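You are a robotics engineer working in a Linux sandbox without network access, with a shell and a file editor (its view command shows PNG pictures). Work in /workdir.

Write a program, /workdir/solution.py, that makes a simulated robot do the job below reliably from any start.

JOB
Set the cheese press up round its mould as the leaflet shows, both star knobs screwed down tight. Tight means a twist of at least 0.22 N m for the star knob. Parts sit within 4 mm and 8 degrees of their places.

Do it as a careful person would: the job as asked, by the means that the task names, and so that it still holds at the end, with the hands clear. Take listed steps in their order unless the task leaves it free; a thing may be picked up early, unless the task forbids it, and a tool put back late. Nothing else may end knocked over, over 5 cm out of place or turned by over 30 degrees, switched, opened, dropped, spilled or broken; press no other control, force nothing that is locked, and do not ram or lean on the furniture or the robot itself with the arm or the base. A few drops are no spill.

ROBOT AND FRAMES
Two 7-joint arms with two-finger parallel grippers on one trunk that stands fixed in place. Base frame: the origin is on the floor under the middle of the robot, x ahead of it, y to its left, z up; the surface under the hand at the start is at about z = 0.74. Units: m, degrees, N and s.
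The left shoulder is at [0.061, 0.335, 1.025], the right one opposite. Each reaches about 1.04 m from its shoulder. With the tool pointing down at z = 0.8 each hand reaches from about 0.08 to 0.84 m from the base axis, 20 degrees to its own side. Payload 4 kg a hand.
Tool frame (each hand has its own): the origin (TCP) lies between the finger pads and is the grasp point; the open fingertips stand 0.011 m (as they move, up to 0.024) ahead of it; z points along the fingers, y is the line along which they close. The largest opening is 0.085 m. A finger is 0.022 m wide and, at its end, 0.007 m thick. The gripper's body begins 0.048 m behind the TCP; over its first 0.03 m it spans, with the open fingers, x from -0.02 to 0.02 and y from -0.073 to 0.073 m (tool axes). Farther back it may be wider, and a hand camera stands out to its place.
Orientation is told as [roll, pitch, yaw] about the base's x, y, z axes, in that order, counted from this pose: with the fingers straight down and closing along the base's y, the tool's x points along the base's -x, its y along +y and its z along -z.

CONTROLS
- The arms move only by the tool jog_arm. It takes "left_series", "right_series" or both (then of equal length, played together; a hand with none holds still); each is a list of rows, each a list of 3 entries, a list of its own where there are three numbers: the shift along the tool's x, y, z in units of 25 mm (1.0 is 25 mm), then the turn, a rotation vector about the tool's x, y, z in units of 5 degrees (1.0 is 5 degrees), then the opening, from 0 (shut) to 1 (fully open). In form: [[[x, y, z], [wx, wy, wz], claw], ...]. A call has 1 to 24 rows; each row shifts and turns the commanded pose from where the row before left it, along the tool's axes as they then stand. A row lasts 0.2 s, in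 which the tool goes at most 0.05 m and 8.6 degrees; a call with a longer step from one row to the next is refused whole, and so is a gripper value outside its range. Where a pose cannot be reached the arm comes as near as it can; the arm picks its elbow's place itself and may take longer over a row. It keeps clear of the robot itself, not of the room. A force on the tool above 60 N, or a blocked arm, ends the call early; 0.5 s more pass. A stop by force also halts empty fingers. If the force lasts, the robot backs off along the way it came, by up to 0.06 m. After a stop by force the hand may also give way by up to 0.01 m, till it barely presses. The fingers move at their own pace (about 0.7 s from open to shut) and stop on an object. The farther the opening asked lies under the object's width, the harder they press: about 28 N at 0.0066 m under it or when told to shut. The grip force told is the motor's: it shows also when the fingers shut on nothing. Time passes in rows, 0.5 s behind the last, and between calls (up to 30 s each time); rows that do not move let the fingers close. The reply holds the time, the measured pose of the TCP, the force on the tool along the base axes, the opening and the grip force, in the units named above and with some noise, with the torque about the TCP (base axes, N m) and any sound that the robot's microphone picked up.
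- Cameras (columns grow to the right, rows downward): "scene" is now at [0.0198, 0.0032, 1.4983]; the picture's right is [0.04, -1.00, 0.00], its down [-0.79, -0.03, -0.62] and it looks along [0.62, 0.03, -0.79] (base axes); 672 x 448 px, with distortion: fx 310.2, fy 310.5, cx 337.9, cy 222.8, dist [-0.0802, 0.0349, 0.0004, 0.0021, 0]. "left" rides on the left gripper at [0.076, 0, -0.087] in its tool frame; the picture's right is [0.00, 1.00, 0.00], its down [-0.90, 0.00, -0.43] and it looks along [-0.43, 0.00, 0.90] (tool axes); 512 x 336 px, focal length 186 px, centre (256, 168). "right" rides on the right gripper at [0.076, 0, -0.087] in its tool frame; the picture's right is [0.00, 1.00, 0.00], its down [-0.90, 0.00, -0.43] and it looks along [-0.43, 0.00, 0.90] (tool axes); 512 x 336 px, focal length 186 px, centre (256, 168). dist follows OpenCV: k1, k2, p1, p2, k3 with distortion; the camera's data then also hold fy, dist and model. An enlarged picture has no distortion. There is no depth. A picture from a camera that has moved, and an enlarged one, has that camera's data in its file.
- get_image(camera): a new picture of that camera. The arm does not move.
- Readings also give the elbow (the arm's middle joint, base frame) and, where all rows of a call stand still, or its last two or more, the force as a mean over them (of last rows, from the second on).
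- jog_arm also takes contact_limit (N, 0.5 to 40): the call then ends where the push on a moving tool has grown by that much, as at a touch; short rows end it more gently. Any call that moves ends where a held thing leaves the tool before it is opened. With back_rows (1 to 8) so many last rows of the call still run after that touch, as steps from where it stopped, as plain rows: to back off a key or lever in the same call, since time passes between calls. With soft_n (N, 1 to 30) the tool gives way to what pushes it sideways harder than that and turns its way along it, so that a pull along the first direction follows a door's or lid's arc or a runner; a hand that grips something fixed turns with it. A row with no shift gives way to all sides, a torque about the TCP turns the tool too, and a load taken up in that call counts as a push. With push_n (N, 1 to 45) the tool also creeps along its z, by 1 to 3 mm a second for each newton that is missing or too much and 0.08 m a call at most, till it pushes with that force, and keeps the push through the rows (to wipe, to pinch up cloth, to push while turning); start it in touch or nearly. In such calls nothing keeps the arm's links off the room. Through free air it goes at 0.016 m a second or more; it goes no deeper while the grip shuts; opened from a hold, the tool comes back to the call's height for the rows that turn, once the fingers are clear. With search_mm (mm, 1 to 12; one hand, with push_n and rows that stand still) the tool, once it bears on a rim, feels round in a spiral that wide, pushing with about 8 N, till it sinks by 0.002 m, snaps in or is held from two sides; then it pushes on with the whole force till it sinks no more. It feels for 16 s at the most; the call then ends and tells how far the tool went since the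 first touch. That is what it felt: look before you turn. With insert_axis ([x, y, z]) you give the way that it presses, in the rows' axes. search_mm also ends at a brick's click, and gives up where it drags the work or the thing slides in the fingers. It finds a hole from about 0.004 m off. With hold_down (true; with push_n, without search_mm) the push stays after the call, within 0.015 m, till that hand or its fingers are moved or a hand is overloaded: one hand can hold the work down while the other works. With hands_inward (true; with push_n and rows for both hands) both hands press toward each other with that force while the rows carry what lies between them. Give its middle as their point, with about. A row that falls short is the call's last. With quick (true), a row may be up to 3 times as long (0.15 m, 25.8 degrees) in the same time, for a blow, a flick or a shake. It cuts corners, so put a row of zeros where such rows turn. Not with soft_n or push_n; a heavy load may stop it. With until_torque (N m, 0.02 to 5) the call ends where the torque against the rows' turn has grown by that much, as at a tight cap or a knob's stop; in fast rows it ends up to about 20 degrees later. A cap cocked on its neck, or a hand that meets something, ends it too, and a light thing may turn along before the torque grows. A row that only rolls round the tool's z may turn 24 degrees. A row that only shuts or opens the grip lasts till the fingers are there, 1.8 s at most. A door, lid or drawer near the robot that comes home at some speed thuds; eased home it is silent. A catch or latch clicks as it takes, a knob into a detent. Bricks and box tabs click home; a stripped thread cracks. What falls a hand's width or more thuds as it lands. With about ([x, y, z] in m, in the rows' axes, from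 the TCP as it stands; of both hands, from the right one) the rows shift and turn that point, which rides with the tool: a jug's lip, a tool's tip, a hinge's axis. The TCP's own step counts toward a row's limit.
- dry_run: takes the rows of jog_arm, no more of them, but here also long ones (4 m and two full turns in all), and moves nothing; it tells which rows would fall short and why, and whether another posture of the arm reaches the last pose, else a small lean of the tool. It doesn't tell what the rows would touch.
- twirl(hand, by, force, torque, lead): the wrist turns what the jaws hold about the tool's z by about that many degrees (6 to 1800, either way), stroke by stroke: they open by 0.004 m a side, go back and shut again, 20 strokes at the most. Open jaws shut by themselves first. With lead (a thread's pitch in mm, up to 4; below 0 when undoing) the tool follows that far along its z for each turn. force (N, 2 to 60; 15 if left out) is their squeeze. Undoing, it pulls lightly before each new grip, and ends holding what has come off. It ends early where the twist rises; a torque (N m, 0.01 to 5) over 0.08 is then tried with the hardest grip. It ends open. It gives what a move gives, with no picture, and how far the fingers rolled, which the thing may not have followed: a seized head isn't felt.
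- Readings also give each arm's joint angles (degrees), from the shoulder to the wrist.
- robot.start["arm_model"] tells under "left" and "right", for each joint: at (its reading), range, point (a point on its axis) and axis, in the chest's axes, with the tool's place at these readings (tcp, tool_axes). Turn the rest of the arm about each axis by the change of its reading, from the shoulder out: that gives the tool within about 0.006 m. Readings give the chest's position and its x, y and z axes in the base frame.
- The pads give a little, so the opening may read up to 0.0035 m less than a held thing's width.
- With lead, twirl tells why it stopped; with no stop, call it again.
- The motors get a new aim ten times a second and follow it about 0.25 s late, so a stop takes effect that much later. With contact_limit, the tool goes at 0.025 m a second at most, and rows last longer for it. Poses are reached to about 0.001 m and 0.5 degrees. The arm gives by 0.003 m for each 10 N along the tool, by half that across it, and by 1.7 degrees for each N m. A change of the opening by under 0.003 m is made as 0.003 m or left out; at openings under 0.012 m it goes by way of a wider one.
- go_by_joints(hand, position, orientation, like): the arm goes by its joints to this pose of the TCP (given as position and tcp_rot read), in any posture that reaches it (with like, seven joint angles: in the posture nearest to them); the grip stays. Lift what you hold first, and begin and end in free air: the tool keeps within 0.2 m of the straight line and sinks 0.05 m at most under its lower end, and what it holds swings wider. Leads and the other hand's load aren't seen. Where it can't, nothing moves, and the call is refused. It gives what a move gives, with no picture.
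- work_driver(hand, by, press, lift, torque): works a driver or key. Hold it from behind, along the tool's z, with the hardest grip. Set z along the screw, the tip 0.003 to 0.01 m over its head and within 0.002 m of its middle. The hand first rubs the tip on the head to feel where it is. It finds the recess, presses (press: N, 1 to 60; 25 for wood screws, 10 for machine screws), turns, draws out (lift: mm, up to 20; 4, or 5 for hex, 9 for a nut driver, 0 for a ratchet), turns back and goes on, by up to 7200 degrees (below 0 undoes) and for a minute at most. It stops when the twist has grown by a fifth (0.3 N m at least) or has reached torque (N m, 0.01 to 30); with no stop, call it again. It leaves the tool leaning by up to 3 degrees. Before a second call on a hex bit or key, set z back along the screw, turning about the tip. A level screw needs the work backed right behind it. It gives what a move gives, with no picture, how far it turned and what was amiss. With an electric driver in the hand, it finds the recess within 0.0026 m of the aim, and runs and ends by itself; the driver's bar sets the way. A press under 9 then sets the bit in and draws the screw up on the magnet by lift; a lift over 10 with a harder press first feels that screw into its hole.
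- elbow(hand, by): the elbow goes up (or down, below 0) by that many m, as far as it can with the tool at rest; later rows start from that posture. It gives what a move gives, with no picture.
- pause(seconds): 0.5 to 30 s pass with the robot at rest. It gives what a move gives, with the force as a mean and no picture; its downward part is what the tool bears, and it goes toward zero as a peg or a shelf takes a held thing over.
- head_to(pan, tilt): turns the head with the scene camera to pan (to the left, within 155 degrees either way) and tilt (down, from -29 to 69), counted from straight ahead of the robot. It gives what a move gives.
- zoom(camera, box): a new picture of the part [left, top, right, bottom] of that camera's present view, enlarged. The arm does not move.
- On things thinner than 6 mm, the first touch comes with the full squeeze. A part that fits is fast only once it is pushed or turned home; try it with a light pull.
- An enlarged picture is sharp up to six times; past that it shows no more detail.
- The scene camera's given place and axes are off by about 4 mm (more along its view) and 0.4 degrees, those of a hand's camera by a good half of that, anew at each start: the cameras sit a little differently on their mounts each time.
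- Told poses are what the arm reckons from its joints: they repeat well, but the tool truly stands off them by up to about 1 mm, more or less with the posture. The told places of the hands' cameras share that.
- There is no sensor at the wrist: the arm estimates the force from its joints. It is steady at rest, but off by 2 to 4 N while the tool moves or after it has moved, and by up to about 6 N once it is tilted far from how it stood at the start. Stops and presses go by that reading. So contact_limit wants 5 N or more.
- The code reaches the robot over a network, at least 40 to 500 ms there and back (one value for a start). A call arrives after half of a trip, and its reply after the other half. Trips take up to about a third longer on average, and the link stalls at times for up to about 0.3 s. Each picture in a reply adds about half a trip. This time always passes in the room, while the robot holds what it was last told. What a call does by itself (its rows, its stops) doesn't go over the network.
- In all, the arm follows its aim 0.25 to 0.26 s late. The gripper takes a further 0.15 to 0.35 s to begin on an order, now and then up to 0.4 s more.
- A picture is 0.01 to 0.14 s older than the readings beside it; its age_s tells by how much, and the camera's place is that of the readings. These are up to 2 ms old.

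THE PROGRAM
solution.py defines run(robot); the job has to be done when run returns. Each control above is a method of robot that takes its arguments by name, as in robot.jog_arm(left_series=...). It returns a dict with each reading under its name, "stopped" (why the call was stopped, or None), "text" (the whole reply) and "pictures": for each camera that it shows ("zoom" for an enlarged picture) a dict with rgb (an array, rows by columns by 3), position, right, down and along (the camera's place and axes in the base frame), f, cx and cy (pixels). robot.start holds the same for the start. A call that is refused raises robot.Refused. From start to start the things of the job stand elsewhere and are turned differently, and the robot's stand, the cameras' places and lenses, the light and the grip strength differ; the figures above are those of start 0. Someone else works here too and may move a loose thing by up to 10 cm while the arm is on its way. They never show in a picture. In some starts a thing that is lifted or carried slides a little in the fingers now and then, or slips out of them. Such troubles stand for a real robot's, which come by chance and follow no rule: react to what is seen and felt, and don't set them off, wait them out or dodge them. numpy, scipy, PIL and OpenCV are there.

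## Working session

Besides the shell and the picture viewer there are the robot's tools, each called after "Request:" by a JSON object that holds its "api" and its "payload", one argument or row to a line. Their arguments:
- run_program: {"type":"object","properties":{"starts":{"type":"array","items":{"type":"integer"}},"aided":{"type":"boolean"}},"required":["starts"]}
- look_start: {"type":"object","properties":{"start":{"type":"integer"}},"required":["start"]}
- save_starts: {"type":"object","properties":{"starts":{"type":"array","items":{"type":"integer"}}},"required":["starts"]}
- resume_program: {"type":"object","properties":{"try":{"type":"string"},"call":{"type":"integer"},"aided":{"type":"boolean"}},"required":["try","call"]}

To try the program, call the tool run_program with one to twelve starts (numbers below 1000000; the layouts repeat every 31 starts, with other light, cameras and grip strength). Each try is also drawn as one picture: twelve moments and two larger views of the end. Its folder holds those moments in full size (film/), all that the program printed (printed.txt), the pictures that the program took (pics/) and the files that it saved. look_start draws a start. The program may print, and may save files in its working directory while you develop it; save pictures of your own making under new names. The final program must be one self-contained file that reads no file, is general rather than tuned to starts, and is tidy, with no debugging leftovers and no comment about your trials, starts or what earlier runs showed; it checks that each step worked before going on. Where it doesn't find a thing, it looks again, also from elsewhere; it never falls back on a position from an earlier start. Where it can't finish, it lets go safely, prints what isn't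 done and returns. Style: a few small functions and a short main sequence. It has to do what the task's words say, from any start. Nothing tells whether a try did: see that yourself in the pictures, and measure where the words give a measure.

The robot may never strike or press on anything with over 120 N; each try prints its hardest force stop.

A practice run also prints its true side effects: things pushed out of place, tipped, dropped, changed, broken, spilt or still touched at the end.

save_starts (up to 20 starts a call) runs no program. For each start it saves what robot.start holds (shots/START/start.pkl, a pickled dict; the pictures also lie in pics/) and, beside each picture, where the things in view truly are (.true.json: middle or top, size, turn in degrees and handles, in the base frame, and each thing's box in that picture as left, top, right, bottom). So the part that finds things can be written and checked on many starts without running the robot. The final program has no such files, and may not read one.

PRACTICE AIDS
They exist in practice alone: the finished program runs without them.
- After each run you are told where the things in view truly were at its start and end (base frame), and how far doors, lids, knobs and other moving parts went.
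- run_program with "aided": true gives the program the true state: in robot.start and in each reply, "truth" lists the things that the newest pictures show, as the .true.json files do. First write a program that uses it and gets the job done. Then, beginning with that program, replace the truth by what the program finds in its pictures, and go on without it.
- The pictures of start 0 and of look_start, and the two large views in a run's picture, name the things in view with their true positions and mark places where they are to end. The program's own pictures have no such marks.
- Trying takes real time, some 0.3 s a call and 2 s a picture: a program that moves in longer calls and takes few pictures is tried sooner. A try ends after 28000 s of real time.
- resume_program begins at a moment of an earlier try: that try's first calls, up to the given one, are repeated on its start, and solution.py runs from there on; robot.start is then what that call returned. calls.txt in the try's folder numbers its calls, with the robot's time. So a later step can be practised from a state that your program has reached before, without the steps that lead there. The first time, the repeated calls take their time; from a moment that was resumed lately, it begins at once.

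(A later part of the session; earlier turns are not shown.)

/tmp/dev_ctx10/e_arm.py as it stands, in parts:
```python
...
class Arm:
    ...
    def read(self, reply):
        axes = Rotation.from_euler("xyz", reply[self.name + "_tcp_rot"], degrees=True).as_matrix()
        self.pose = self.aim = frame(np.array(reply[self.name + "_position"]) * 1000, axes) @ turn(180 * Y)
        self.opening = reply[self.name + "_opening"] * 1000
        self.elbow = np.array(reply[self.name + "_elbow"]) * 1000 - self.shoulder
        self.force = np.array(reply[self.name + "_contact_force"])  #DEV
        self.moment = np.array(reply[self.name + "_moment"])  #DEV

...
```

Request:
{"api": "run_program", "payload": {
  "starts": [12,13,14,15,16,17,18,19,20,21,22,23]
}}

```text
start 12: the program ran to its end; ended at 1850 s after 764 calls; force stops 0; side effects: none; picture: runs/036_start12/film.png
truly, at the start (base frame, m): cheese press base middle [0.582, -0.016, 0.834], turned -90.0 degrees; whey tray middle [0.607, 0.157, 0.76], turned 92.0 degrees; filled cheese mould middle [0.703, -0.293, 0.773], turned -75.0 degrees; blue follower disc middle [0.539, -0.301, 0.766], turned -16.0 degrees; pusher block middle [0.649, 0.365, 0.767], turned -56.0 degrees; pale pressure bar middle [0.48, -0.016, 0.765], turned -90.0 degrees; red gauge pin middle [0.537, -0.206, 0.782], turned -90.0 degrees; spring cup middle [0.538, 0.273, 0.755], turned -158.0 degrees; steel spring middle [0.484, 0.3, 0.765], turned 121.0 degrees; spring cup middle [0.395, -0.248, 0.755], turned 93.0 degrees; steel spring middle [0.604, -0.389, 0.765], turned -33.0 degrees; dark top bar middle [0.427, -0.016, 0.764], turned -90.0 degrees; star knob middle [0.441, 0.227, 0.759], turned 176.0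 degrees; star knob middle [0.539, -0.377, 0.759], turned -23.0 degrees; grey parts board middle [0.542, -0.016, 0.752], turned -90.0 degrees; cheese press leaflet middle [0.82, 0.033, 0.873], turned -92.0 degrees
truly, at the end (base frame, m): cheese press base middle [0.58, -0.015, 0.834], turned -91.0 degrees; whey tray middle [0.58, -0.016, 0.78], turned 38.0 degrees; filled cheese mould middle [0.579, -0.016, 0.798], turned -109.0 degrees; blue follower disc middle [0.579, -0.015, 0.819], turned 77.0 degrees; pusher block middle [0.579, -0.015, 0.828], turned 164.0 degrees; pale pressure bar middle [0.581, -0.015, 0.852], turned -91.0 degrees; red gauge pin middle [0.581, -0.015, 0.881], turned -109.0 degrees; spring cup middle [0.582, 0.067, 0.863], turned 111.0 degrees; steel spring middle [0.582, 0.067, 0.877], turned -54.0 degrees; spring cup middle [0.579, -0.097, 0.865], turned -144.0 degrees; steel spring middle [0.579, -0.096, 0.879], turned -59.0 degrees; dark top bar middle [0.58, -0.016, 0.899], turned -91.0 degrees; star knob middle [0.582, 0.067, 0.913], turned -174.0 degrees; star knob middle [0.579, -0.097, 0.916], turned 57.0 degrees
The press is set up and both knobs are tight.
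real 4422.8715925216675 cpu 403.612148374

start 13: the program ran to its end; ended at 2057 s after 943 calls; force stops 0; side effects: none; picture: runs/036_start13/film.png
truly, at the start (base frame, m): cheese press base middle [0.739, -0.131, 0.834], turned -91.0 degrees; whey tray middle [0.723, 0.247, 0.76], turned 102.0 degrees; filled cheese mould middle [0.885, -0.418, 0.765], turned 59.0 degrees; blue follower disc middle [0.753, -0.517, 0.766], turned 66.0 degrees; pusher block middle [0.847, 0.206, 0.767], turned 58.0 degrees; pale pressure bar middle [0.637, -0.13, 0.765], turned -91.0 degrees; red gauge pin middle [0.691, -0.321, 0.782], turned -91.0 degrees; spring cup middle [0.539, -0.133, 0.751], turned 131.0 degrees; steel spring middle [0.539, 0.008, 0.755], turned -12.0 degrees; spring cup middle [0.629, -0.319, 0.755], turned 100.0 degrees; steel spring middle [0.645, -0.439, 0.765], turned 93.0 degrees; dark top bar middle [0.565, -0.276, 0.76], turned 89.0 degrees; star knob middle [0.637, 0.053, 0.759], turned 165.0 degrees; star knob middle [0.754, -0.419, 0.759], turned 167.0 degrees
truly, at the end (base frame, m): cheese press base middle [0.724, -0.14, 0.834], turned -100.0 degrees; whey tray middle [0.724, -0.141, 0.78], turned 153.0 degrees; filled cheese mould middle [0.724, -0.141, 0.799], turned 79.0 degrees; blue follower disc middle [0.723, -0.141, 0.82], turned 102.0 degrees; pusher block middle [0.723, -0.14, 0.829], turned 67.0 degrees; pale pressure bar middle [0.724, -0.139, 0.853], turned -100.0 degrees; red gauge pin middle [0.724, -0.139, 0.881], turned 2.0 degrees; spring cup middle [0.738, -0.059, 0.864], turned -99.0 degrees; steel spring middle [0.737, -0.058, 0.878], turned -16.0 degrees; spring cup middle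 [0.71, -0.22, 0.865], turned 72.0 degrees; steel spring middle [0.71, -0.219, 0.879], turned -176.0 degrees; dark top bar middle [0.723, -0.14, 0.899], turned -100.0 degrees; star knob middle [0.738, -0.059, 0.914], turned -44.0 degrees; star knob middle [0.71, -0.221, 0.916], turned -160.0 degrees
Trying again: the spring cup is not where it was expected.
The press is set up and both knobs are tight.
real 4990.458522319794 cpu 506.912338077

start 14: the program ran to its end; ended at 2051 s after 901 calls; force stops 0; side effects: none; picture: runs/036_start14/film.png
truly, at the start (base frame, m): cheese press base middle [0.656, 0.064, 0.834], turned 88.0 degrees; whey tray middle [0.595, 0.373, 0.76], turned 67.0 degrees; filled cheese mould middle [0.682, -0.115, 0.775], turned 69.0 degrees; blue follower disc middle [0.679, -0.35, 0.766], turned -61.0 degrees; pusher block middle [0.723, 0.36, 0.767], turned 12.0 degrees; pale pressure bar middle [0.546, 0.085, 0.763], turned -99.0 degrees; red gauge pin middle [0.571, -0.194, 0.782], turned -92.0 degrees; spring cup middle [0.604, -0.114, 0.755], turned 65.0 degrees; steel spring middle [0.592, 0.275, 0.765], turned 116.0 degrees; spring cup middle [0.598, -0.23, 0.755], turned 173.0 degrees; steel spring middle [0.513, -0.33, 0.765], turned -37.0 degrees; dark top bar middle [0.414, -0.183, 0.751], turned 88.0 degrees; star knob middle [0.435, 0.289, 0.751], turned -113.0 degrees; star knob middle [0.502, -0.256, 0.759], turned 160.0 degrees; grey parts board middle [0.584, -0.005, 0.752], turned -92.0 degrees
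truly, at the end (base frame, m): cheese press base middle [0.654, 0.063, 0.834], turned 87.0 degrees; whey tray middle [0.654, 0.061, 0.78], turned 88.0 degrees; filled cheese mould middle [0.654, 0.062, 0.798], turned 178.0 degrees; blue follower disc middle [0.653, 0.062, 0.819], turned 98.0 degrees; pusher block middle [0.653, 0.062, 0.828], turned -55.0 degrees; pale pressure bar middle [0.653, 0.064, 0.852], turned 87.0 degrees; red gauge pin middle [0.653, 0.064, 0.88], turned -158.0 degrees; spring cup middle [0.658, 0.146, 0.863], turned 178.0 degrees; steel spring middle [0.658, 0.146, 0.877], turned 134.0 degrees; spring cup middle [0.649, -0.018, 0.866], turned 95.0 degrees; steel spring middle [0.649, -0.017, 0.879], turned 99.0 degrees; dark top bar middle [0.653, 0.063, 0.899], turned -93.0 degrees; star knob middle [0.658, 0.145, 0.913], turned 33.0 degrees; star knob middle [0.649, -0.019, 0.916], turned 51.0 degrees
The press is set up and both knobs are tight.
real 4661.32578587532 cpu 459.776512947

start 15: the program ran to its end; ended at 1864 s after 805 calls; force stops 0; side effects: none; picture: runs/036_start15/film.png
truly, at the start (base frame, m): cheese press base middle [0.585, -0.01, 0.834], turned -90.0 degrees; whey tray middle [0.57, 0.178, 0.76], turned 66.0 degrees; filled cheese mould middle [0.63, -0.195, 0.775], turned -90.0 degrees; blue follower disc middle [0.661, -0.292, 0.766], turned 158.0 degrees; pusher block middle [0.728, 0.272, 0.757], turned -157.0 degrees; pale pressure bar middle [0.483, -0.01, 0.765], turned -90.0 degrees; red gauge pin middle [0.54, -0.2, 0.782], turned -90.0 degrees; spring cup middle [0.368, -0.003, 0.745], turned 167.0 degrees; steel spring middle [0.559, 0.283, 0.765], turned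 -134.0 degrees; spring cup middle [0.482, -0.228, 0.755], turned 92.0 degrees; steel spring middle [0.537, -0.387, 0.765], turned 82.0 degrees; dark top bar middle [0.43, -0.01, 0.764], turned -90.0 degrees; star knob middle [0.447, 0.222, 0.759], turned -124.0 degrees; star knob middle [0.497, -0.32, 0.759], turned 180.0 degrees; grey parts board middle [0.545, -0.01, 0.752], turned -90.0 degrees; cheese press leaflet middle [0.823, 0.015, 0.873], turned -90.0 degrees
truly, at the end (base frame, m): cheese press base middle [0.577, -0.011, 0.834], turned -95.0 degrees; whey tray middle [0.578, -0.011, 0.78], turned 78.0 degrees; filled cheese mould middle [0.578, -0.011, 0.799], turned 136.0 degrees; blue follower disc middle [0.577, -0.011, 0.82], turned -111.0 degrees; pusher block middle [0.576, -0.012, 0.829], turned 154.0 degrees; pale pressure bar middle [0.577, -0.011, 0.853], turned -95.0 degrees; red gauge pin middle [0.576, -0.011, 0.881], turned -113.0 degrees; spring cup middle [0.584, 0.07, 0.864], turned 37.0 degrees; steel spring middle [0.584, 0.071, 0.878], turned -83.0 degrees; spring cup middle [0.57, -0.093, 0.865], turned -142.0 degrees; steel spring middle [0.57, -0.092, 0.879], turned -139.0 degrees; dark top bar middle [0.576, -0.012, 0.899], turned -95.0 degrees; star knob middle [0.585, 0.07, 0.914], turned 118.0 degrees; star knob middle [0.57, -0.093, 0.916], turned 15.0 degrees
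The press is set up and both knobs are tight.
real 4215.6289529800415 cpu 411.019464856

start 16: the program ran to its end; ended at 1777 s after 761 calls; force stops 0; side effects: none; picture: runs/036_start16/film.png
truly, at the start (base frame, m): cheese press base middle [0.58, -0.059, 0.834], turned -91.0 degrees; whey tray middle [0.586, 0.315, 0.76], turned -127.0 degrees; filled cheese mould middle [0.626, -0.273, 0.775], turned -82.0 degrees; blue follower disc middle [0.658, -0.376, 0.766], turned -127.0 degrees; pusher block middle [0.717, 0.209, 0.757], turned 177.0 degrees; pale pressure bar middle [0.478, -0.056, 0.765], turned -91.0 degrees; red gauge pin middle [0.531, -0.247, 0.782], turned -91.0 degrees; spring cup middle [0.435, 0.333, 0.755], turned -139.0 degrees; steel spring middle [0.466, 0.282, 0.765], turned -50.0 degrees; spring cup middle [0.599, -0.196, 0.755], turned -82.0 degrees; steel spring middle [0.581, -0.48, 0.751], turned -178.0 degrees; dark top bar middle [0.369, -0.021, 0.746], turned -94.0 degrees; star knob middle [0.385, 0.16, 0.751], turned 138.0 degrees; star knob middle [0.528, -0.392, 0.759], turned -168.0 degrees; grey parts board middle [0.54, -0.058, 0.752], turned -91.0 degrees
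truly, at the end (base frame, m): cheese press base middle [0.581, -0.061, 0.834], turned -100.0 degrees; whey tray middle [0.581, -0.061, 0.781], turned -140.0 degrees; filled cheese mould middle [0.581, -0.061, 0.799], turned -46.0 degrees; blue follower disc middle [0.581, -0.061, 0.82], turned 104.0 degrees; pusher block middle [0.581, -0.061, 0.829], turned -138.0 degrees; pale pressure bar middle [0.582, -0.061, 0.853], turned -100.0 degrees; red gauge pin middle [0.582, -0.061, 0.881], turned -116.0 degrees; spring cup middle [0.596, 0.02, 0.865], turned -42.0 degrees; steel spring middle [0.596, 0.02, 0.879], turned -55.0 degrees; spring cup middle [0.567, -0.141, 0.865], turned 118.0 degrees; steel spring middle [0.567, -0.142, 0.879], turned 50.0 degrees; dark top bar middle [0.582, -0.06, 0.9], turned -100.0 degrees; star knob middle [0.596, 0.02, 0.915], turned 140.0 degrees; star knob middle [0.567, -0.142, 0.915], turned -124.0 degrees
The press is set up and both knobs are tight.
real 3763.892016887665 cpu 442.938790453

start 17: the program ran to its end; ended at 1941 s after 838 calls; force stops 0; side effects: none; picture: runs/036_start17/film.png
truly, at the start (base frame, m): cheese press base middle [0.637, 0.0, 0.834], turned 92.0 degrees; whey tray middle [0.657, 0.255, 0.76], turned 101.0 degrees; filled cheese mould middle [0.677, -0.159, 0.775], turned -91.0 degrees; blue follower disc middle [0.631, -0.331, 0.766], turned 83.0 degrees; pusher block middle [0.77, 0.309, 0.762], turned -71.0 degrees; pale pressure bar middle [0.534, 0.03, 0.765], turned -91.0 degrees; red gauge pin middle [0.587, -0.161, 0.782], turned -91.0 degrees; spring cup middle [0.571, 0.396, 0.755], turned 108.0 degrees; steel spring middle [0.518, 0.389,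 0.765], turned -92.0 degrees; spring cup middle [0.473, -0.107, 0.755], turned 19.0 degrees; steel spring middle [0.509, -0.336, 0.765], turned -50.0 degrees; dark top bar middle [0.481, 0.031, 0.764], turned -91.0 degrees; star knob middle [0.635, 0.428, 0.751], turned -88.0 degrees; star knob middle [0.566, -0.295, 0.759], turned 175.0 degrees; grey parts board middle [0.596, 0.028, 0.752], turned -91.0 degrees; cheese press leaflet middle [0.874, 0.033, 0.873], turned -91.0 degrees
truly, at the end (base frame, m): cheese press base middle [0.634, 0.001, 0.834], turned 87.0 degrees; whey tray middle [0.634, 0.0, 0.78], turned 172.0 degrees; filled cheese mould middle [0.634, 0.0, 0.798], turned 98.0 degrees; blue follower disc middle [0.633, 0.001, 0.819], turned 17.0 degrees; pusher block middle [0.633, 0.0, 0.828], turned -83.0 degrees; pale pressure bar middle [0.633, 0.002, 0.852], turned -93.0 degrees; red gauge pin middle [0.633, 0.002, 0.88], turned 158.0 degrees; spring cup middle [0.638, 0.084, 0.863], turned 15.0 degrees; steel spring middle [0.638, 0.084, 0.877], turned -92.0 degrees; spring cup middle [0.628, -0.08, 0.866], turned 26.0 degrees; steel spring middle [0.629, -0.079, 0.879], turned -51.0 degrees; dark top bar middle [0.633, 0.001, 0.899], turned -94.0 degrees; star knob middle [0.638, 0.083, 0.913], turned 39.0 degrees; star knob middle [0.629, -0.081, 0.916], turned -62.0 degrees
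Trying again: the spring is not where it was expected.
The press is set up and both knobs are tight.
real 4536.503418445587 cpu 456.623970293

start 18: the program ran to its end; ended at 1841 s after 846 calls; force stops 0; side effects: none; picture: runs/036_start18/film.png
truly, at the start (base frame, m): cheese press base middle [0.577, -0.006, 0.834], turned -91.0 degrees; whey tray middle [0.582, 0.187, 0.76], turned -49.0 degrees; filled cheese mould middle [0.727, -0.29, 0.765], turned 66.0 degrees; blue follower disc middle [0.555, -0.393, 0.766], turned -130.0 degrees; pusher block middle [0.705, 0.363, 0.763], turned -15.0 degrees; pale pressure bar middle [0.475, -0.004, 0.765], turned -91.0 degrees; red gauge pin middle [0.529, -0.195, 0.782], turned -91.0 degrees; spring cup middle [0.489, 0.347, 0.755], turned -42.0 degrees; steel spring middle [0.357, 0.357, 0.751], turned 83.0 degrees; spring cup middle [0.603, -0.165, 0.755], turned -147.0 degrees; steel spring middle [0.541, -0.307, 0.765], turned 25.0 degrees; dark top bar middle [0.422, -0.003, 0.764], turned -91.0 degrees; star knob middle [0.408, 0.287, 0.759], turned -16.0 degrees; star knob middle [0.652, -0.395, 0.759], turned -24.0 degrees; grey parts board middle [0.537, -0.005, 0.752], turned -91.0 degrees; cheese press leaflet middle [0.817, 0.045, 0.873], turned -88.0 degrees
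truly, at the end (base frame, m): cheese press base middle [0.573, -0.008, 0.834], turned -94.0 degrees; whey tray middle [0.572, -0.009, 0.78], turned -88.0 degrees; filled cheese mould middle [0.572, -0.009, 0.799], turned -65.0 degrees; blue follower disc middle [0.571, -0.01, 0.82], turned -33.0 degrees; pusher block middle [0.571, -0.009, 0.829], turned 14.0 degrees; pale pressure bar middle [0.572, -0.007, 0.853], turned -94.0 degrees; red gauge pin middle [0.572, -0.007, 0.881], turned -113.0 degrees; spring cup middle [0.578, 0.074, 0.864], turned 40.0 degrees; steel spring middle [0.578, 0.075, 0.878], turned -22.0 degrees; spring cup middle [0.567, -0.089, 0.865], turned -49.0 degrees; steel spring middle [0.567, -0.089, 0.879], turned -63.0 degrees; dark top bar middle [0.572, -0.008, 0.899], turned -94.0 degrees; star knob middle [0.578, 0.074, 0.914], turned 18.0 degrees; star knob middle [0.567, -0.09, 0.916], turned 176.0 degrees
The press is set up and both knobs are tight.
real 4192.3924996852875 cpu 453.747088512

start 19: the program ran to its end; ended at 2324 s after 1029 calls; force stops 0; side effects: none; picture: runs/036_start19/film.png
truly, at the start (base frame, m): cheese press base middle [0.685, 0.09, 0.834], turned -90.0 degrees; whey tray middle [0.72, 0.275, 0.76], turned -90.0 degrees; filled cheese mould middle [0.837, -0.22, 0.765], turned 29.0 degrees; blue follower disc middle [0.732, -0.229, 0.766], turned -10.0 degrees; pusher block middle [0.812, 0.372, 0.762], turned -88.0 degrees; pale pressure bar middle [0.583, 0.09, 0.765], turned -90.0 degrees; red gauge pin middle [0.64, -0.1, 0.782], turned -90.0 degrees; spring cup middle [0.664, 0.392, 0.755], turned -76.0 degrees; steel spring middle [0.47, 0.278, 0.751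], turned 93.0 degrees; spring cup middle [0.505, -0.173, 0.755], turned -8.0 degrees; steel spring middle [0.593, -0.243, 0.765], turned 114.0 degrees; dark top bar middle [0.53, 0.09, 0.764], turned -90.0 degrees; star knob middle [0.599, 0.272, 0.759], turned 66.0 degrees; star knob middle [0.654, -0.199, 0.759], turned 33.0 degrees; grey parts board middle [0.645, 0.09, 0.752], turned -90.0 degrees
truly, at the end (base frame, m): cheese press base middle [0.681, 0.091, 0.834], turned -92.0 degrees; whey tray middle [0.681, 0.09, 0.78], turned -53.0 degrees; filled cheese mould middle [0.681, 0.089, 0.799], turned 45.0 degrees; blue follower disc middle [0.68, 0.09, 0.82], turned 94.0 degrees; pusher block middle [0.68, 0.091, 0.829], turned -79.0 degrees; pale pressure bar middle [0.682, 0.091, 0.853], turned -92.0 degrees; red gauge pin middle [0.681, 0.092, 0.881], turned -158.0 degrees; spring cup middle [0.683, 0.173, 0.864], turned 162.0 degrees; steel spring middle [0.682, 0.173, 0.878], turned -169.0 degrees; spring cup middle [0.678, 0.009, 0.865], turned -40.0 degrees; steel spring middle [0.678, 0.01, 0.879], turned -138.0 degrees; dark top bar middle [0.681, 0.091, 0.899], turned -92.0 degrees; star knob middle [0.684, 0.173, 0.914], turned -13.0 degrees; star knob middle [0.679, 0.009, 0.916], turned 135.0 degrees
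Trying again: the mould slipped out.
The press is set up and both knobs are tight.
real 5406.064564466476 cpu 571.969830437

start 20: the program ran to its end; ended at 1989 s after 924 calls; force stops 0; side effects: none; picture: runs/036_start20/film.png
truly, at the start (base frame, m): cheese press base middle [0.719, -0.109, 0.834], turned -91.0 degrees; whey tray middle [0.756, 0.076, 0.76], turned -91.0 degrees; filled cheese mould middle [0.797, -0.304, 0.775], turned -21.0 degrees; blue follower disc middle [0.721, -0.477, 0.766], turned -115.0 degrees; pusher block middle [0.885, 0.17, 0.757], turned 121.0 degrees; pale pressure bar middle [0.617, -0.108, 0.765], turned -91.0 degrees; red gauge pin middle [0.671, -0.298, 0.782], turned -91.0 degrees; spring cup middle [0.645, 0.068, 0.755], turned -149.0 degrees; steel spring middle [0.573, -0.092, 0.765], turned 112.0 degrees; spring cup middle [0.636, -0.272, 0.755], turned 133.0 degrees; steel spring middle [0.688, -0.395, 0.765], turned -153.0 degrees; dark top bar middle [0.534, -0.235, 0.759], turned 69.0 degrees; star knob middle [0.555, 0.254, 0.759], turned -17.0 degrees; star knob middle [0.577, -0.428, 0.759], turned 31.0 degrees; grey parts board middle [0.679, -0.108, 0.752], turned -91.0 degrees
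truly, at the end (base frame, m): cheese press base middle [0.704, -0.104, 0.834], turned -84.0 degrees; whey tray middle [0.704, -0.105, 0.78], turned -54.0 degrees; filled cheese mould middle [0.704, -0.105, 0.798], turned -70.0 degrees; blue follower disc middle [0.703, -0.105, 0.819], turned 56.0 degrees; pusher block middle [0.704, -0.105, 0.828], turned 132.0 degrees; pale pressure bar middle [0.703, -0.103, 0.852], turned -84.0 degrees; red gauge pin middle [0.703, -0.103, 0.881], turned -1.0 degrees; spring cup middle [0.696, -0.022, 0.863], turned -56.0 degrees; steel spring middle [0.696, -0.022, 0.877], turned 53.0 degrees; spring cup middle [0.712, -0.185, 0.865], turned -168.0 degrees; steel spring middle [0.712, -0.184, 0.879], turned -30.0 degrees; dark top bar middle [0.703, -0.105, 0.899], turned -84.0 degrees; star knob middle [0.695, -0.022, 0.913], turned 47.0 degrees; star knob middle [0.712, -0.186, 0.916], turned 95.0 degrees
The press is set up and both knobs are tight.
real 4706.074150085449 cpu 486.182742989

start 21: the program ran to its end; ended at 2109 s after 933 calls; force stops 0; side effects: none; picture: runs/036_start21/film.png
truly, at the start (base frame, m): cheese press base middle [0.735, -0.01, 0.834], turned -90.0 degrees; whey tray middle [0.77, 0.175, 0.76], turned -90.0 degrees; filled cheese mould middle [0.78, -0.195, 0.775], turned -90.0 degrees; blue follower disc middle [0.567, -0.278, 0.766], turned -95.0 degrees; pusher block middle [0.787, 0.337, 0.767], turned 95.0 degrees; pale pressure bar middle [0.633, -0.01, 0.765], turned -90.0 degrees; red gauge pin middle [0.69, -0.2, 0.782], turned -90.0 degrees; spring cup middle [0.673, 0.157, 0.755], turned 127.0 degrees; steel spring middle [0.595, 0.354, 0.765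], turned -133.0 degrees; spring cup middle [0.692, -0.164, 0.755], turned 53.0 degrees; steel spring middle [0.625, -0.277, 0.765], turned -168.0 degrees; dark top bar middle [0.582, -0.035, 0.764], turned 96.0 degrees; star knob middle [0.609, 0.165, 0.759], turned -145.0 degrees; star knob middle [0.787, -0.366, 0.759], turned -177.0 degrees; grey parts board middle [0.695, -0.01, 0.752], turned -90.0 degrees
truly, at the end (base frame, m): cheese press base middle [0.725, -0.005, 0.834], turned -91.0 degrees; whey tray middle [0.725, -0.005, 0.781], turned -36.0 degrees; filled cheese mould middle [0.724, -0.005, 0.799], turned -55.0 degrees; blue follower disc middle [0.723, -0.005, 0.82], turned -7.0 degrees; pusher block middle [0.723, -0.006, 0.829], turned 140.0 degrees; pale pressure bar middle [0.725, -0.005, 0.853], turned -91.0 degrees; red gauge pin middle [0.725, -0.005, 0.881], turned 179.0 degrees; spring cup middle [0.726, 0.077, 0.865], turned 168.0 degrees; steel spring middle [0.726, 0.077, 0.879], turned -105.0 degrees; spring cup middle [0.724, -0.087, 0.865], turned 21.0 degrees; steel spring middle [0.723, -0.086, 0.879], turned -39.0 degrees; dark top bar middle [0.725, -0.004, 0.9], turned 89.0 degrees; star knob middle [0.726, 0.077, 0.915], turned 82.0 degrees; star knob middle [0.723, -0.087, 0.915], turned 12.0 degrees
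Trying again: the knob slipped out.
The press is set up and both knobs are tight.
real 4421.22393655777 cpu 529.344563697

start 22: the program ran to its end; ended at 1962 s after 863 calls; force stops 0; side effects: none; picture: runs/036_start22/film.png
truly, at the start (base frame, m): cheese press base middle [0.589, -0.003, 0.834], turned -89.0 degrees; whey tray middle [0.591, 0.197, 0.76], turned -2.0 degrees; filled cheese mould middle [0.649, -0.225, 0.775], turned -173.0 degrees; blue follower disc middle [0.575, -0.356, 0.766], turned 104.0 degrees; pusher block middle [0.659, 0.329, 0.767], turned 2.0 degrees; pale pressure bar middle [0.487, -0.004, 0.765], turned -89.0 degrees; red gauge pin middle [0.547, -0.193, 0.782], turned -89.0 degrees; spring cup middle [0.408, 0.17, 0.755], turned -62.0 degrees; steel spring middle [0.486, 0.383, 0.765], turned -161.0 degrees; spring cup middle [0.417, -0.167, 0.755], turned 164.0 degrees; steel spring middle [0.462, -0.299, 0.765], turned 29.0 degrees; dark top bar middle [0.434, -0.005, 0.764], turned -89.0 degrees; star knob middle [0.48, 0.276, 0.759], turned 81.0 degrees; star knob middle [0.436, -0.361, 0.759], turned -95.0 degrees; grey parts board middle [0.549, -0.003, 0.752], turned -89.0 degrees; cheese press leaflet middle [0.82, -0.01, 0.873], turned -90.0 degrees
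truly, at the end (base frame, m): cheese press base middle [0.577, 0.0, 0.834], turned -96.0 degrees; whey tray middle [0.577, 0.0, 0.78], turned -43.0 degrees; filled cheese mould middle [0.576, 0.0, 0.799], turned 50.0 degrees; blue follower disc middle [0.576, 0.0, 0.82], turned -164.0 degrees; pusher block middle [0.576, -0.001, 0.829], turned 126.0 degrees; pale pressure bar middle [0.578, 0.0, 0.853], turned -96.0 degrees; red gauge pin middle [0.578, 0.001, 0.881], turned 74.0 degrees; spring cup middle [0.586, 0.082, 0.864], turned -159.0 degrees; steel spring middle [0.586, 0.082, 0.878], turned -122.0 degrees; spring cup middle [0.569, -0.081, 0.865], turned -51.0 degrees; steel spring middle [0.569, -0.08, 0.879], turned 143.0 degrees; dark top bar middle [0.577, 0.0, 0.899], turned -96.0 degrees; star knob middle [0.585, 0.082, 0.914], turned 176.0 degrees; star knob middle [0.569, -0.082, 0.916], turned -5.0 degrees
The press is set up and both knobs are tight.
real 4537.724716663361 cpu 448.58223578

start 23: the program ran to its end; ended at 2641 s after 1260 calls; force stops 0; side effects: none; picture: runs/036_start23/film.png
truly, at the start (base frame, m): cheese press base middle [0.685, 0.09, 0.834], turned -90.0 degrees; whey tray middle [0.511, 0.281, 0.76], turned 57.0 degrees; filled cheese mould middle [0.73, -0.095, 0.775], turned -90.0 degrees; blue follower disc middle [0.743, -0.186, 0.766], turned -169.0 degrees; pusher block middle [0.761, 0.464, 0.767], turned -60.0 degrees; pale pressure bar middle [0.583, 0.09, 0.765], turned -90.0 degrees; red gauge pin middle [0.64, -0.1, 0.782], turned -90.0 degrees; spring cup middle [0.635, 0.231, 0.755], turned 129.0 degrees; steel spring middle [0.702, 0.446, 0.765], turned 21.0 degrees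; spring cup middle [0.477, -0.095, 0.745], turned 90.0 degrees; steel spring middle [0.694, -0.278, 0.765], turned 108.0 degrees; dark top bar middle [0.53, 0.09, 0.764], turned -90.0 degrees; star knob middle [0.691, 0.254, 0.759], turned -29.0 degrees; star knob middle [0.615, -0.23, 0.759], turned 117.0 degrees; grey parts board middle [0.645, 0.09, 0.752], turned -90.0 degrees; cheese press leaflet middle [0.915, 0.08, 0.873], turned -90.0 degrees
truly, at the end (base frame, m): cheese press base middle [0.677, 0.087, 0.834], turned -103.0 degrees; whey tray middle [0.678, 0.087, 0.781], turned 106.0 degrees; filled cheese mould middle [0.677, 0.086, 0.799], turned -39.0 degrees; blue follower disc middle [0.677, 0.087, 0.82], turned -91.0 degrees; pusher block middle [0.677, 0.088, 0.829], turned -84.0 degrees; pale pressure bar middle [0.677, 0.087, 0.853], turned 76.0 degrees; red gauge pin middle [0.676, 0.087, 0.881], turned -12.0 degrees; spring cup middle [0.696, 0.167, 0.865], turned -105.0 degrees; steel spring middle [0.696, 0.166, 0.879], turned -100.0 degrees; spring cup middle [0.658, 0.007, 0.865], turned -29.0 degrees; steel spring middle [0.658, 0.008, 0.879], turned 124.0 degrees; dark top bar middle [0.677, 0.086, 0.9], turned -103.0 degrees; star knob middle [0.696, 0.167, 0.915], turned 175.0 degrees; star knob middle [0.658, 0.007, 0.915], turned 91.0 degrees
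Trying again: the tray slipped out.
Trying again: the spring slipped out.
Trying again: the pin does not sit right.
The press is set up and both knobs are tight.
real 5648.02120423317 cpu 708.240247915
```

```bash
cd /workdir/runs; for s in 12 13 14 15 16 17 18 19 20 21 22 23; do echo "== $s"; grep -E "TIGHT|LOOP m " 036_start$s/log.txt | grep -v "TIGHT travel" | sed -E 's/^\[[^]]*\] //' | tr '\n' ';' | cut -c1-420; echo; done
```

```text
== 12
TIGHT tip 2.50;TIGHT pre-tipped 154.00;TIGHT 0 14.03;TIGHT 1 3.04;TIGHT JOB DONE [np.float64(154.032668309766), np.float64(156.5091080860641)];LOOP m  -10 20 17 18 15 -12 -20 -17 -20 -20 -19 -18 -17 -12 -13 20 17 14 21 19 11 6 12 18;LOOP m  16 32 48 66 68 42 17 15 11 8 6 7 5 5 5 26 25 29 30 32 54 82 79 80;

== 13
TIGHT tip 1.50;TIGHT pre-tipped 155.00;TIGHT 0 25.21;TIGHT 1 47.79;TIGHT 2 -1.57;TIGHT JOB DONE [np.float64(154.83140553167237), np.float64(156.5102574586556)];LOOP m  -24 -4 -2 0 3 -12 -23 -24 -23 -25 -24 -29 -29 -33 -28 2 0 2 6 5 -2 2 1 -6;LOOP m  -12 2 6 2 14 -12 -12 -14 -12 -15 -12 -12 -14 -13 -9 3 4 2 2 5 8 4 4 0;

== 14
TIGHT tip 2.50;TIGHT pre-tipped 154.00;TIGHT 0 99.97;TIGHT 1 14.50;TIGHT 2 0.03;TIGHT JOB DONE [np.float64(153.9706625438442), np.float64(156.5013106713154)];LOOP m  -7 18 21 22 22 -6 -11 -13 -15 -19 -18 -17 -19 -20 -17 14 20 19 20 29 29 28 29 24;LOOP m  14 35 34 26 23 5 -3 -4 -1 12 14 15 16 18 18 31 29 28 29 26 26 31 27 28;

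== 15
TIGHT tip 1.50;TIGHT pre-tipped 155.00;TIGHT 0 21.79;TIGHT 1 25.63;TIGHT 2 0.62;TIGHT JOB DONE [np.float64(154.92558140153815), np.float64(156.5040399143558)];LOOP m  -4 13 16 20 19 2 -8 -12 -15 -14 -12 -11 -12 -19 -18 4 6 14 18 20 22 20 20 20;LOOP m  0 14 11 8 12 -2 -8 -11 -4 -7 -8 0 -3 -6 1 16 9 8 14 20 11 15 14 16;

== 16
TIGHT tip 0.00;TIGHT 0 69.67;TIGHT 1 168.86;TIGHT 2 -0.08;TIGHT JOB DONE [np.float64(155.97582015428563), np.float64(156.31109746690683)];

== 17
TIGHT tip 2.50;TIGHT pre-tipped 154.00;TIGHT 0 37.60;TIGHT 1 4.85;TIGHT JOB DONE [np.float64(154.0079095187036), np.float64(156.5048188124856)];LOOP m  1 30 30 30 33 2 6 -4 -9 -10 -10 -12 -14 -12 -11 22 28 28 30 34 31 33 31 34;LOOP m  -4 17 18 24 30 6 0 -2 -4 -5 -7 -6 -3 -2 -2 22 18 16 21 17 18 15 21 20;

== 18
TIGHT tip 1.50;TIGHT pre-tipped 155.00;TIGHT 0 14.95;TIGHT 1 26.59;TIGHT 2 0.62;TIGHT JOB DONE [np.float64(154.91225187694178), np.float64(156.50430450117491)];LOOP m  1 21 23 26 26 1 -2 -4 -6 -7 -8 -9 -10 -10 -10 16 18 20 22 22 24 24 24 24;LOOP m  0 14 12 24 33 4 0 -2 -2 -2 -1 0 1 4 4 17 16 16 14 22 20 19 18 18;

== 19
TIGHT tip 1.50;TIGHT pre-tipped 155.00;TIGHT 0 14.79;TIGHT 1 155.47;TIGHT 2 -0.05;TIGHT JOB DONE [np.float64(154.46211642865688), np.float64(156.5045572741088)];LOOP m  -5 16 19 18 20 -2 -4 -8 -6 -6 -6 -4 -4 -8 -6 22 24 28 24 30 26 27 25 20;LOOP m  -2 8 8 16 28 -6 -6 -6 -5 -4 -5 -8 -3 -5 -6 12 15 15 12 11 9 7 5 4;

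== 20
TIGHT tip 2.50;TIGHT pre-tipped 154.00;TIGHT 0 58.97;TIGHT 1 6.83;TIGHT JOB DONE [np.float64(154.005623429851), np.float64(156.5003154799331)];LOOP m  -36 -10 -3 -4 -7 -28 -36 -36 -40 -42 -40 -44 -42 -43 -43 -10 -12 -12 -12 -11 -4 -5 -5 0;LOOP m  -28 -11 3 24 26 2 -35 -36 -38 -40 -42 -38 -28 -34 -32 -8 -7 -6 -10 -8 -9 -4 24 35;

== 21
TIGHT tip 0.00;TIGHT 0 79.93;TIGHT 1 170.66;TIGHT 2 0.08;TIGHT JOB DONE [np.float64(155.95639966820056), np.float64(156.28354737092508)];

== 22
TIGHT tip 1.50;TIGHT pre-tipped 155.00;TIGHT 0 14.04;TIGHT 1 175.08;TIGHT 2 0.42;TIGHT JOB DONE [np.float64(154.39274331206707), np.float64(156.50529800165202)];LOOP m  -2 14 14 14 10 -5 -11 -12 -12 -11 -12 -11 -17 -20 -18 0 2 4 2 4 5 6 9 8;LOOP m  2 11 6 11 34 3 -5 -10 -10 -10 -9 -20 -15 -12 -7 6 11 11 -4 -2 8 8 14 12;

== 23
TIGHT tip 0.00;TIGHT 0 1072.80;TIGHT 1 171.19;TIGHT 2 0.54;TIGHT JOB DONE [np.float64(155.96056172426077), np.float64(156.0391187233451)];
```

```bash
cd /workdir/runs; cat > /tmp/kk.py <<'E'
import sys,re
for s in sys.argv[1:]:
    print('==',s)
    L=open(f'/workdir/runs/{s}/log.txt').read().split('\n'); out=[]; cur=''
    for l in L:
        r=l.split('] ',1)[-1].strip()
        if r.startswith('strokes'): out.append('\n'+' '.join(r.split()[2:])+':')
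        elif r.startswith('turned'):
            t=r.split(); cur=f"{float(t[1]):.0f}{'S' if t[2]=='True' else ''}/M{t[-2]}/o{t[-1][:4]}"
        elif r.startswith('knob') and cur:
            m=re.search(r'drag (\S+) went (\S+) z (\S+)',r)
            d=float(m.group(1))
            out.append(f"{cur}>{float(m.group(2)):.0f}"+(f'd{d:.0f}' if abs(d)>1.5 else '')+(f'@{m.group(3)}' if float(m.group(2))>30 else '')); cur=''
    print(' '.join(out))
E
python3 /tmp/kk.py 036_start12 036_start17 036_start15 036_start19 036_start16
```

```text
== 036_start12

left 0.00 73.26 210: 210/M0.21/o33.9>210@163.27 210/M0.00/o33.6>210@162.54 210/M0.17/o32.3>206@161.83 210/M0.22/o32.6>211@161.09 210/M0.23/o33.6>211@160.36 210/M0.08/o33.9>210@159.63 210/M0.20/o33.9>210@158.90 210/M0.08/o33.6>210@158.18 210/M0.00/o32.3>209@157.45 210/M0.27/o32.6>212@156.71 46/M0.26/o33.6>46@156.55 210/M0.20/o32.3>210@155.82 210/M0.10/o32.6>211@155.09 210/M0.13/o33.3>210@154.36 103/M0.20/o33.9>103@154.00 
right 0.00 160.84 270: 270/M0.15/o32.6>271@163.06 270/M0.15/o33.9>269@162.13 270/M0.23/o32.6>270@161.19 269/M0.33/o32.3>255@160.30 270/M0.21/o32.3>251@159.43 270/M0.09/o33.6>262@158.52 270/M0.03/o33.6>269@157.59 145S/M-0.06/o32.3>136@157.11 46S/M0.06/o32.3>44@156.96 116/M0.51/o32.3>116@156.56 7/M0.52/o32.6>7 8S/M0.12/o32.6>7 1S/M0.13/o32.6>0 0S/M0.22/o32.6>0 
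left 0.00 72.79 210: 7/M0.53/o32.3>1 2S/M0.07/o32.3>1 1S/M0.01/o32.3>1 
left 0.00 82.00 210: 
right 0.00 162.47 270:
== 036_start17

left 0.00 77.65 210: 210/M-0.05/o32.7>212@163.26 210/M0.01/o33.6>211@162.53 210/M0.05/o33.9>210@161.80 210/M0.05/o33.9>210@161.07 210/M0.10/o33.6>210@160.34 210/M0.03/o32.7>210@159.62 210/M0.07/o32.7>211@158.88 210/M-0.17/o33.6>210@158.15 210/M-0.10/o33.9>210@157.42 210/M-0.03/o33.9>210@156.69 41/M0.05/o33.6>41@156.55 210/M0.00/o33.9>210@155.82 210/M0.05/o33.3>210@155.09 210/M-0.13/o32.4>210@154.37 105/M-0.11/o32.7>105@154.00 
right 0.00 122.96 210: 210/M0.12/o32.4>210@163.27 210/M0.10/o33.3>210@162.54 210/M0.11/o33.6>210@161.81 210/M0.12/o33.9>210@161.08 210/M0.17/o33.6>209@160.36 210/M0.21/o32.4>204@159.65 210/M0.24/o32.7>210@158.92 210/M0.31/o33.6>209@158.19 210/M0.42/o33.9>209@157.46 210/M0.46/o32.4>196@156.78 11S/M-0.04/o33.3>13 11S/M-0.16/o32.7>12 4S/M-0.06/o32.4>7 9S/M-0.13/o32.4>9 3S/M-0.11/o32.4>3 7/M0.39/o32.4>7 13/M0.36/o32.4>13 11S/M0.07/o32.4>10 9S/M0.03/o32.4>9 1S/M-0.04/o32.7>-0 1S/M-0.06/o32.7>-1 
left 0.00 87.20 210: 6S/M-0.21/o32.4>4 1S/M-0.17/o32.4>1 
left 0.00 74.69 210: 
right 0.00 133.16 210:
== 036_start15

left 0.00 74.81 210: 210/M-0.14/o33.3>211@163.27 210/M0.04/o33.5>210@162.54 210/M-0.07/o34.1>210@161.81 210/M-0.05/o33.5>210@161.08 210/M-0.04/o33.3>209@160.35 210/M-0.09/o32.5>210@159.63 210/M0.05/o33.3>211@158.89 210/M-0.06/o33.5>210@158.16 210/M-0.19/o34.1>210@157.43 210/M0.06/o33.5>210@156.70 44/M-0.09/o33.3>44@156.55 210/M-0.03/o34.1>210@155.82 210/M0.05/o33.3>210@155.10 27/M-0.01/o32.5>27 
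right 0.00 122.67 210: 210/M0.05/o32.8>211@163.27 210/M0.00/o33.3>210@162.54 210/M-0.04/o34.1>210@161.81 210/M0.00/o34.1>210@161.08 210/M0.03/o33.5>210@160.35 210/M0.02/o32.5>207@159.63 210/M0.04/o32.8>211@158.90 210/M0.07/o33.5>209@158.17 210/M0.08/o34.1>210@157.45 210/M0.15/o34.1>209@156.72 48/M0.16/o32.5>41@156.58 8/M0.18/o32.5>7 14/M0.20/o32.5>13 3S/M0.03/o32.5>2 1S/M-0.03/o32.5>-1 
left 0.00 74.02 210: 7/M0.39/o33.3>7 13/M0.31/o33.3>13 3S/M0.09/o33.3>3 3S/M-0.05/o33.3>3 
right 0.00 133.47 210: 8/M0.23/o33.3>2 5S/M-0.09/o32.5>-0 1S/M-0.12/o32.5>-1 
left 0.00 81.24 210: 
right 0.00 162.58 270:
== 036_start19

left 0.00 86.79 210: 210/M0.05/o33.7>211@163.27 210/M0.00/o34.0>210@162.54 210/M-0.01/o33.7>210@161.81 210/M-0.10/o33.3>210@161.08 210/M0.02/o32.6>210@160.35 210/M-0.07/o33.3>211@159.62 210/M-0.19/o33.7>210@158.89 210/M0.04/o34.0>210@158.16 210/M-0.01/o33.7>210@157.43 210/M-0.05/o33.3>210@156.70 44/M-0.13/o32.6>43@156.55 210/M-0.13/o33.7>210@155.82 210/M-0.04/o32.9>211@155.09 27/M-0.10/o32.9>25 
left 12.00 16.76 90: 90/M-0.11/o33.7>91@163.69 90/M0.07/o33.3>90@163.37 90/M0.07/o33.7>90@163.06 90/M-0.05/o32.9>87@162.76 90/M-0.08/o34.0>90@162.45 90/M0.06/o32.9>89@162.14 90/M-0.07/o34.0>90@161.83 90/M-0.04/o32.6>89@161.52 90/M0.17/o34.0>90@161.20 90/M-0.11/o32.6>89@160.89 90/M0.09/o34.0>90@160.58 90/M0.29/o32.6>89@160.27 90/M-0.10/o34.0>90@159.96 90/M0.11/o32.6>90@159.65 90/M0.04/o34.0>90@159.33 90/M0.05/o32.6>89@159.02 90/M0.13/o34.0>90@158.71 90/M0.05/o32.6>90@158.40 90/M0.04/o34.0>90@158.08 90/M-0.03/o32.6>89@157.77 90/M-0.08/o34.0>90@157.46 90/M0.13/o32.6>89@157.15 90/M0.08/o34.0>90@156.84 82/M0.28/o32.6>82@156.55 8/M0.04/o32.9>2 8/M0.12/o32.6>7 8S/M0.03/o32.6>6 2S/M0.01/o32.6>0 1S/M-0.01/o32.9>-0 
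left 0.00 118.96 270: 7/M0.26/o34.0>8 14/M0.16/o34.0>13 10S/M0.17/o34.0>10 13/M0.35/o34.0>13 13/M0.32/o34.0>12 14/M0.42/o34.0>9 14/M0.13/o33.3>3 8/M0.37/o32.6>4 7/M0.25/o32.6>6 2S/M0.02/o32.6>2 7/M0.38/o32.6>7 13/M0.40/o32.6>13 14/M0.44/o32.6>13 9S/M0.18/o32.6>9 8S/M0.17/o32.6>8 8S/M0.14/o32.6>7 13/M0.35/o32.6>13 2S/M-0.02/o32.6>2 2S/M-0.06/o32.6>2 
left 12.00 15.34 90: 7/M0.39/o34.0>1 8/M0.21/o33.7>0 8/M0.25/o32.6>0 2S/M0.00/o32.6>-1 
left 0.00 97.81 210: 
left 22.00 45.97 150:
== 036_start16

right 0.00 135.18 210: 210/M0.18/o33.9>210@163.27 210/M0.11/o33.6>210@162.54 210/M0.17/o32.8>209@161.82 210/M0.29/o32.8>212@161.08 210/M0.15/o33.1>210@160.35 210/M0.18/o33.9>210@159.62 210/M0.23/o33.9>209@158.90 210/M0.17/o33.6>209@158.17 210/M0.03/o32.8>209@157.44 210/M0.20/o32.5>213@156.71 44/M0.20/o33.6>41@156.56 
right 0.00 118.36 210: 210/M0.15/o32.5>210@163.27 210/M0.05/o33.1>210@162.54 210/M0.12/o33.6>209@161.82 210/M0.07/o33.9>211@161.09 210/M0.24/o33.6>209@160.36 210/M0.34/o33.1>209@159.63 210/M0.21/o32.5>211@158.90 210/M0.23/o33.1>210@158.17 210/M0.32/o33.6>211@157.44 210/M0.14/o33.9>208d2@156.72 47/M0.32/o33.6>47@156.55 8/M0.27/o33.6>7 14/M0.28/o33.6>14 14/M0.21/o33.6>14 14/M0.30/o33.6>14 14/M0.49/o33.6>14 14/M0.51/o33.1>8 6S/M0.14/o32.5>-0 1S/M0.11/o32.5>-1 
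right 0.00 133.08 210: 8/M0.23/o32.5>8 14/M0.29/o32.5>14 14/M0.42/o32.5>14 14/M0.20/o32.5>14 14/M0.15/o32.5>14 14/M0.21/o32.5>14 14/M0.06/o32.5>14 14/M0.28/o32.5>14 14/M0.29/o32.5>14 14/M0.32/o32.5>14 14/M0.39/o32.5>13 14/M0.29/o32.5>14 12S/M0.16/o32.5>11 1S/M0.03/o32.5>-1 2S/M0.02/o32.5>-1d2 
right 0.00 131.59 210: 4S/M0.17/o32.5>0 1S/M0.10/o32.5>-0
```

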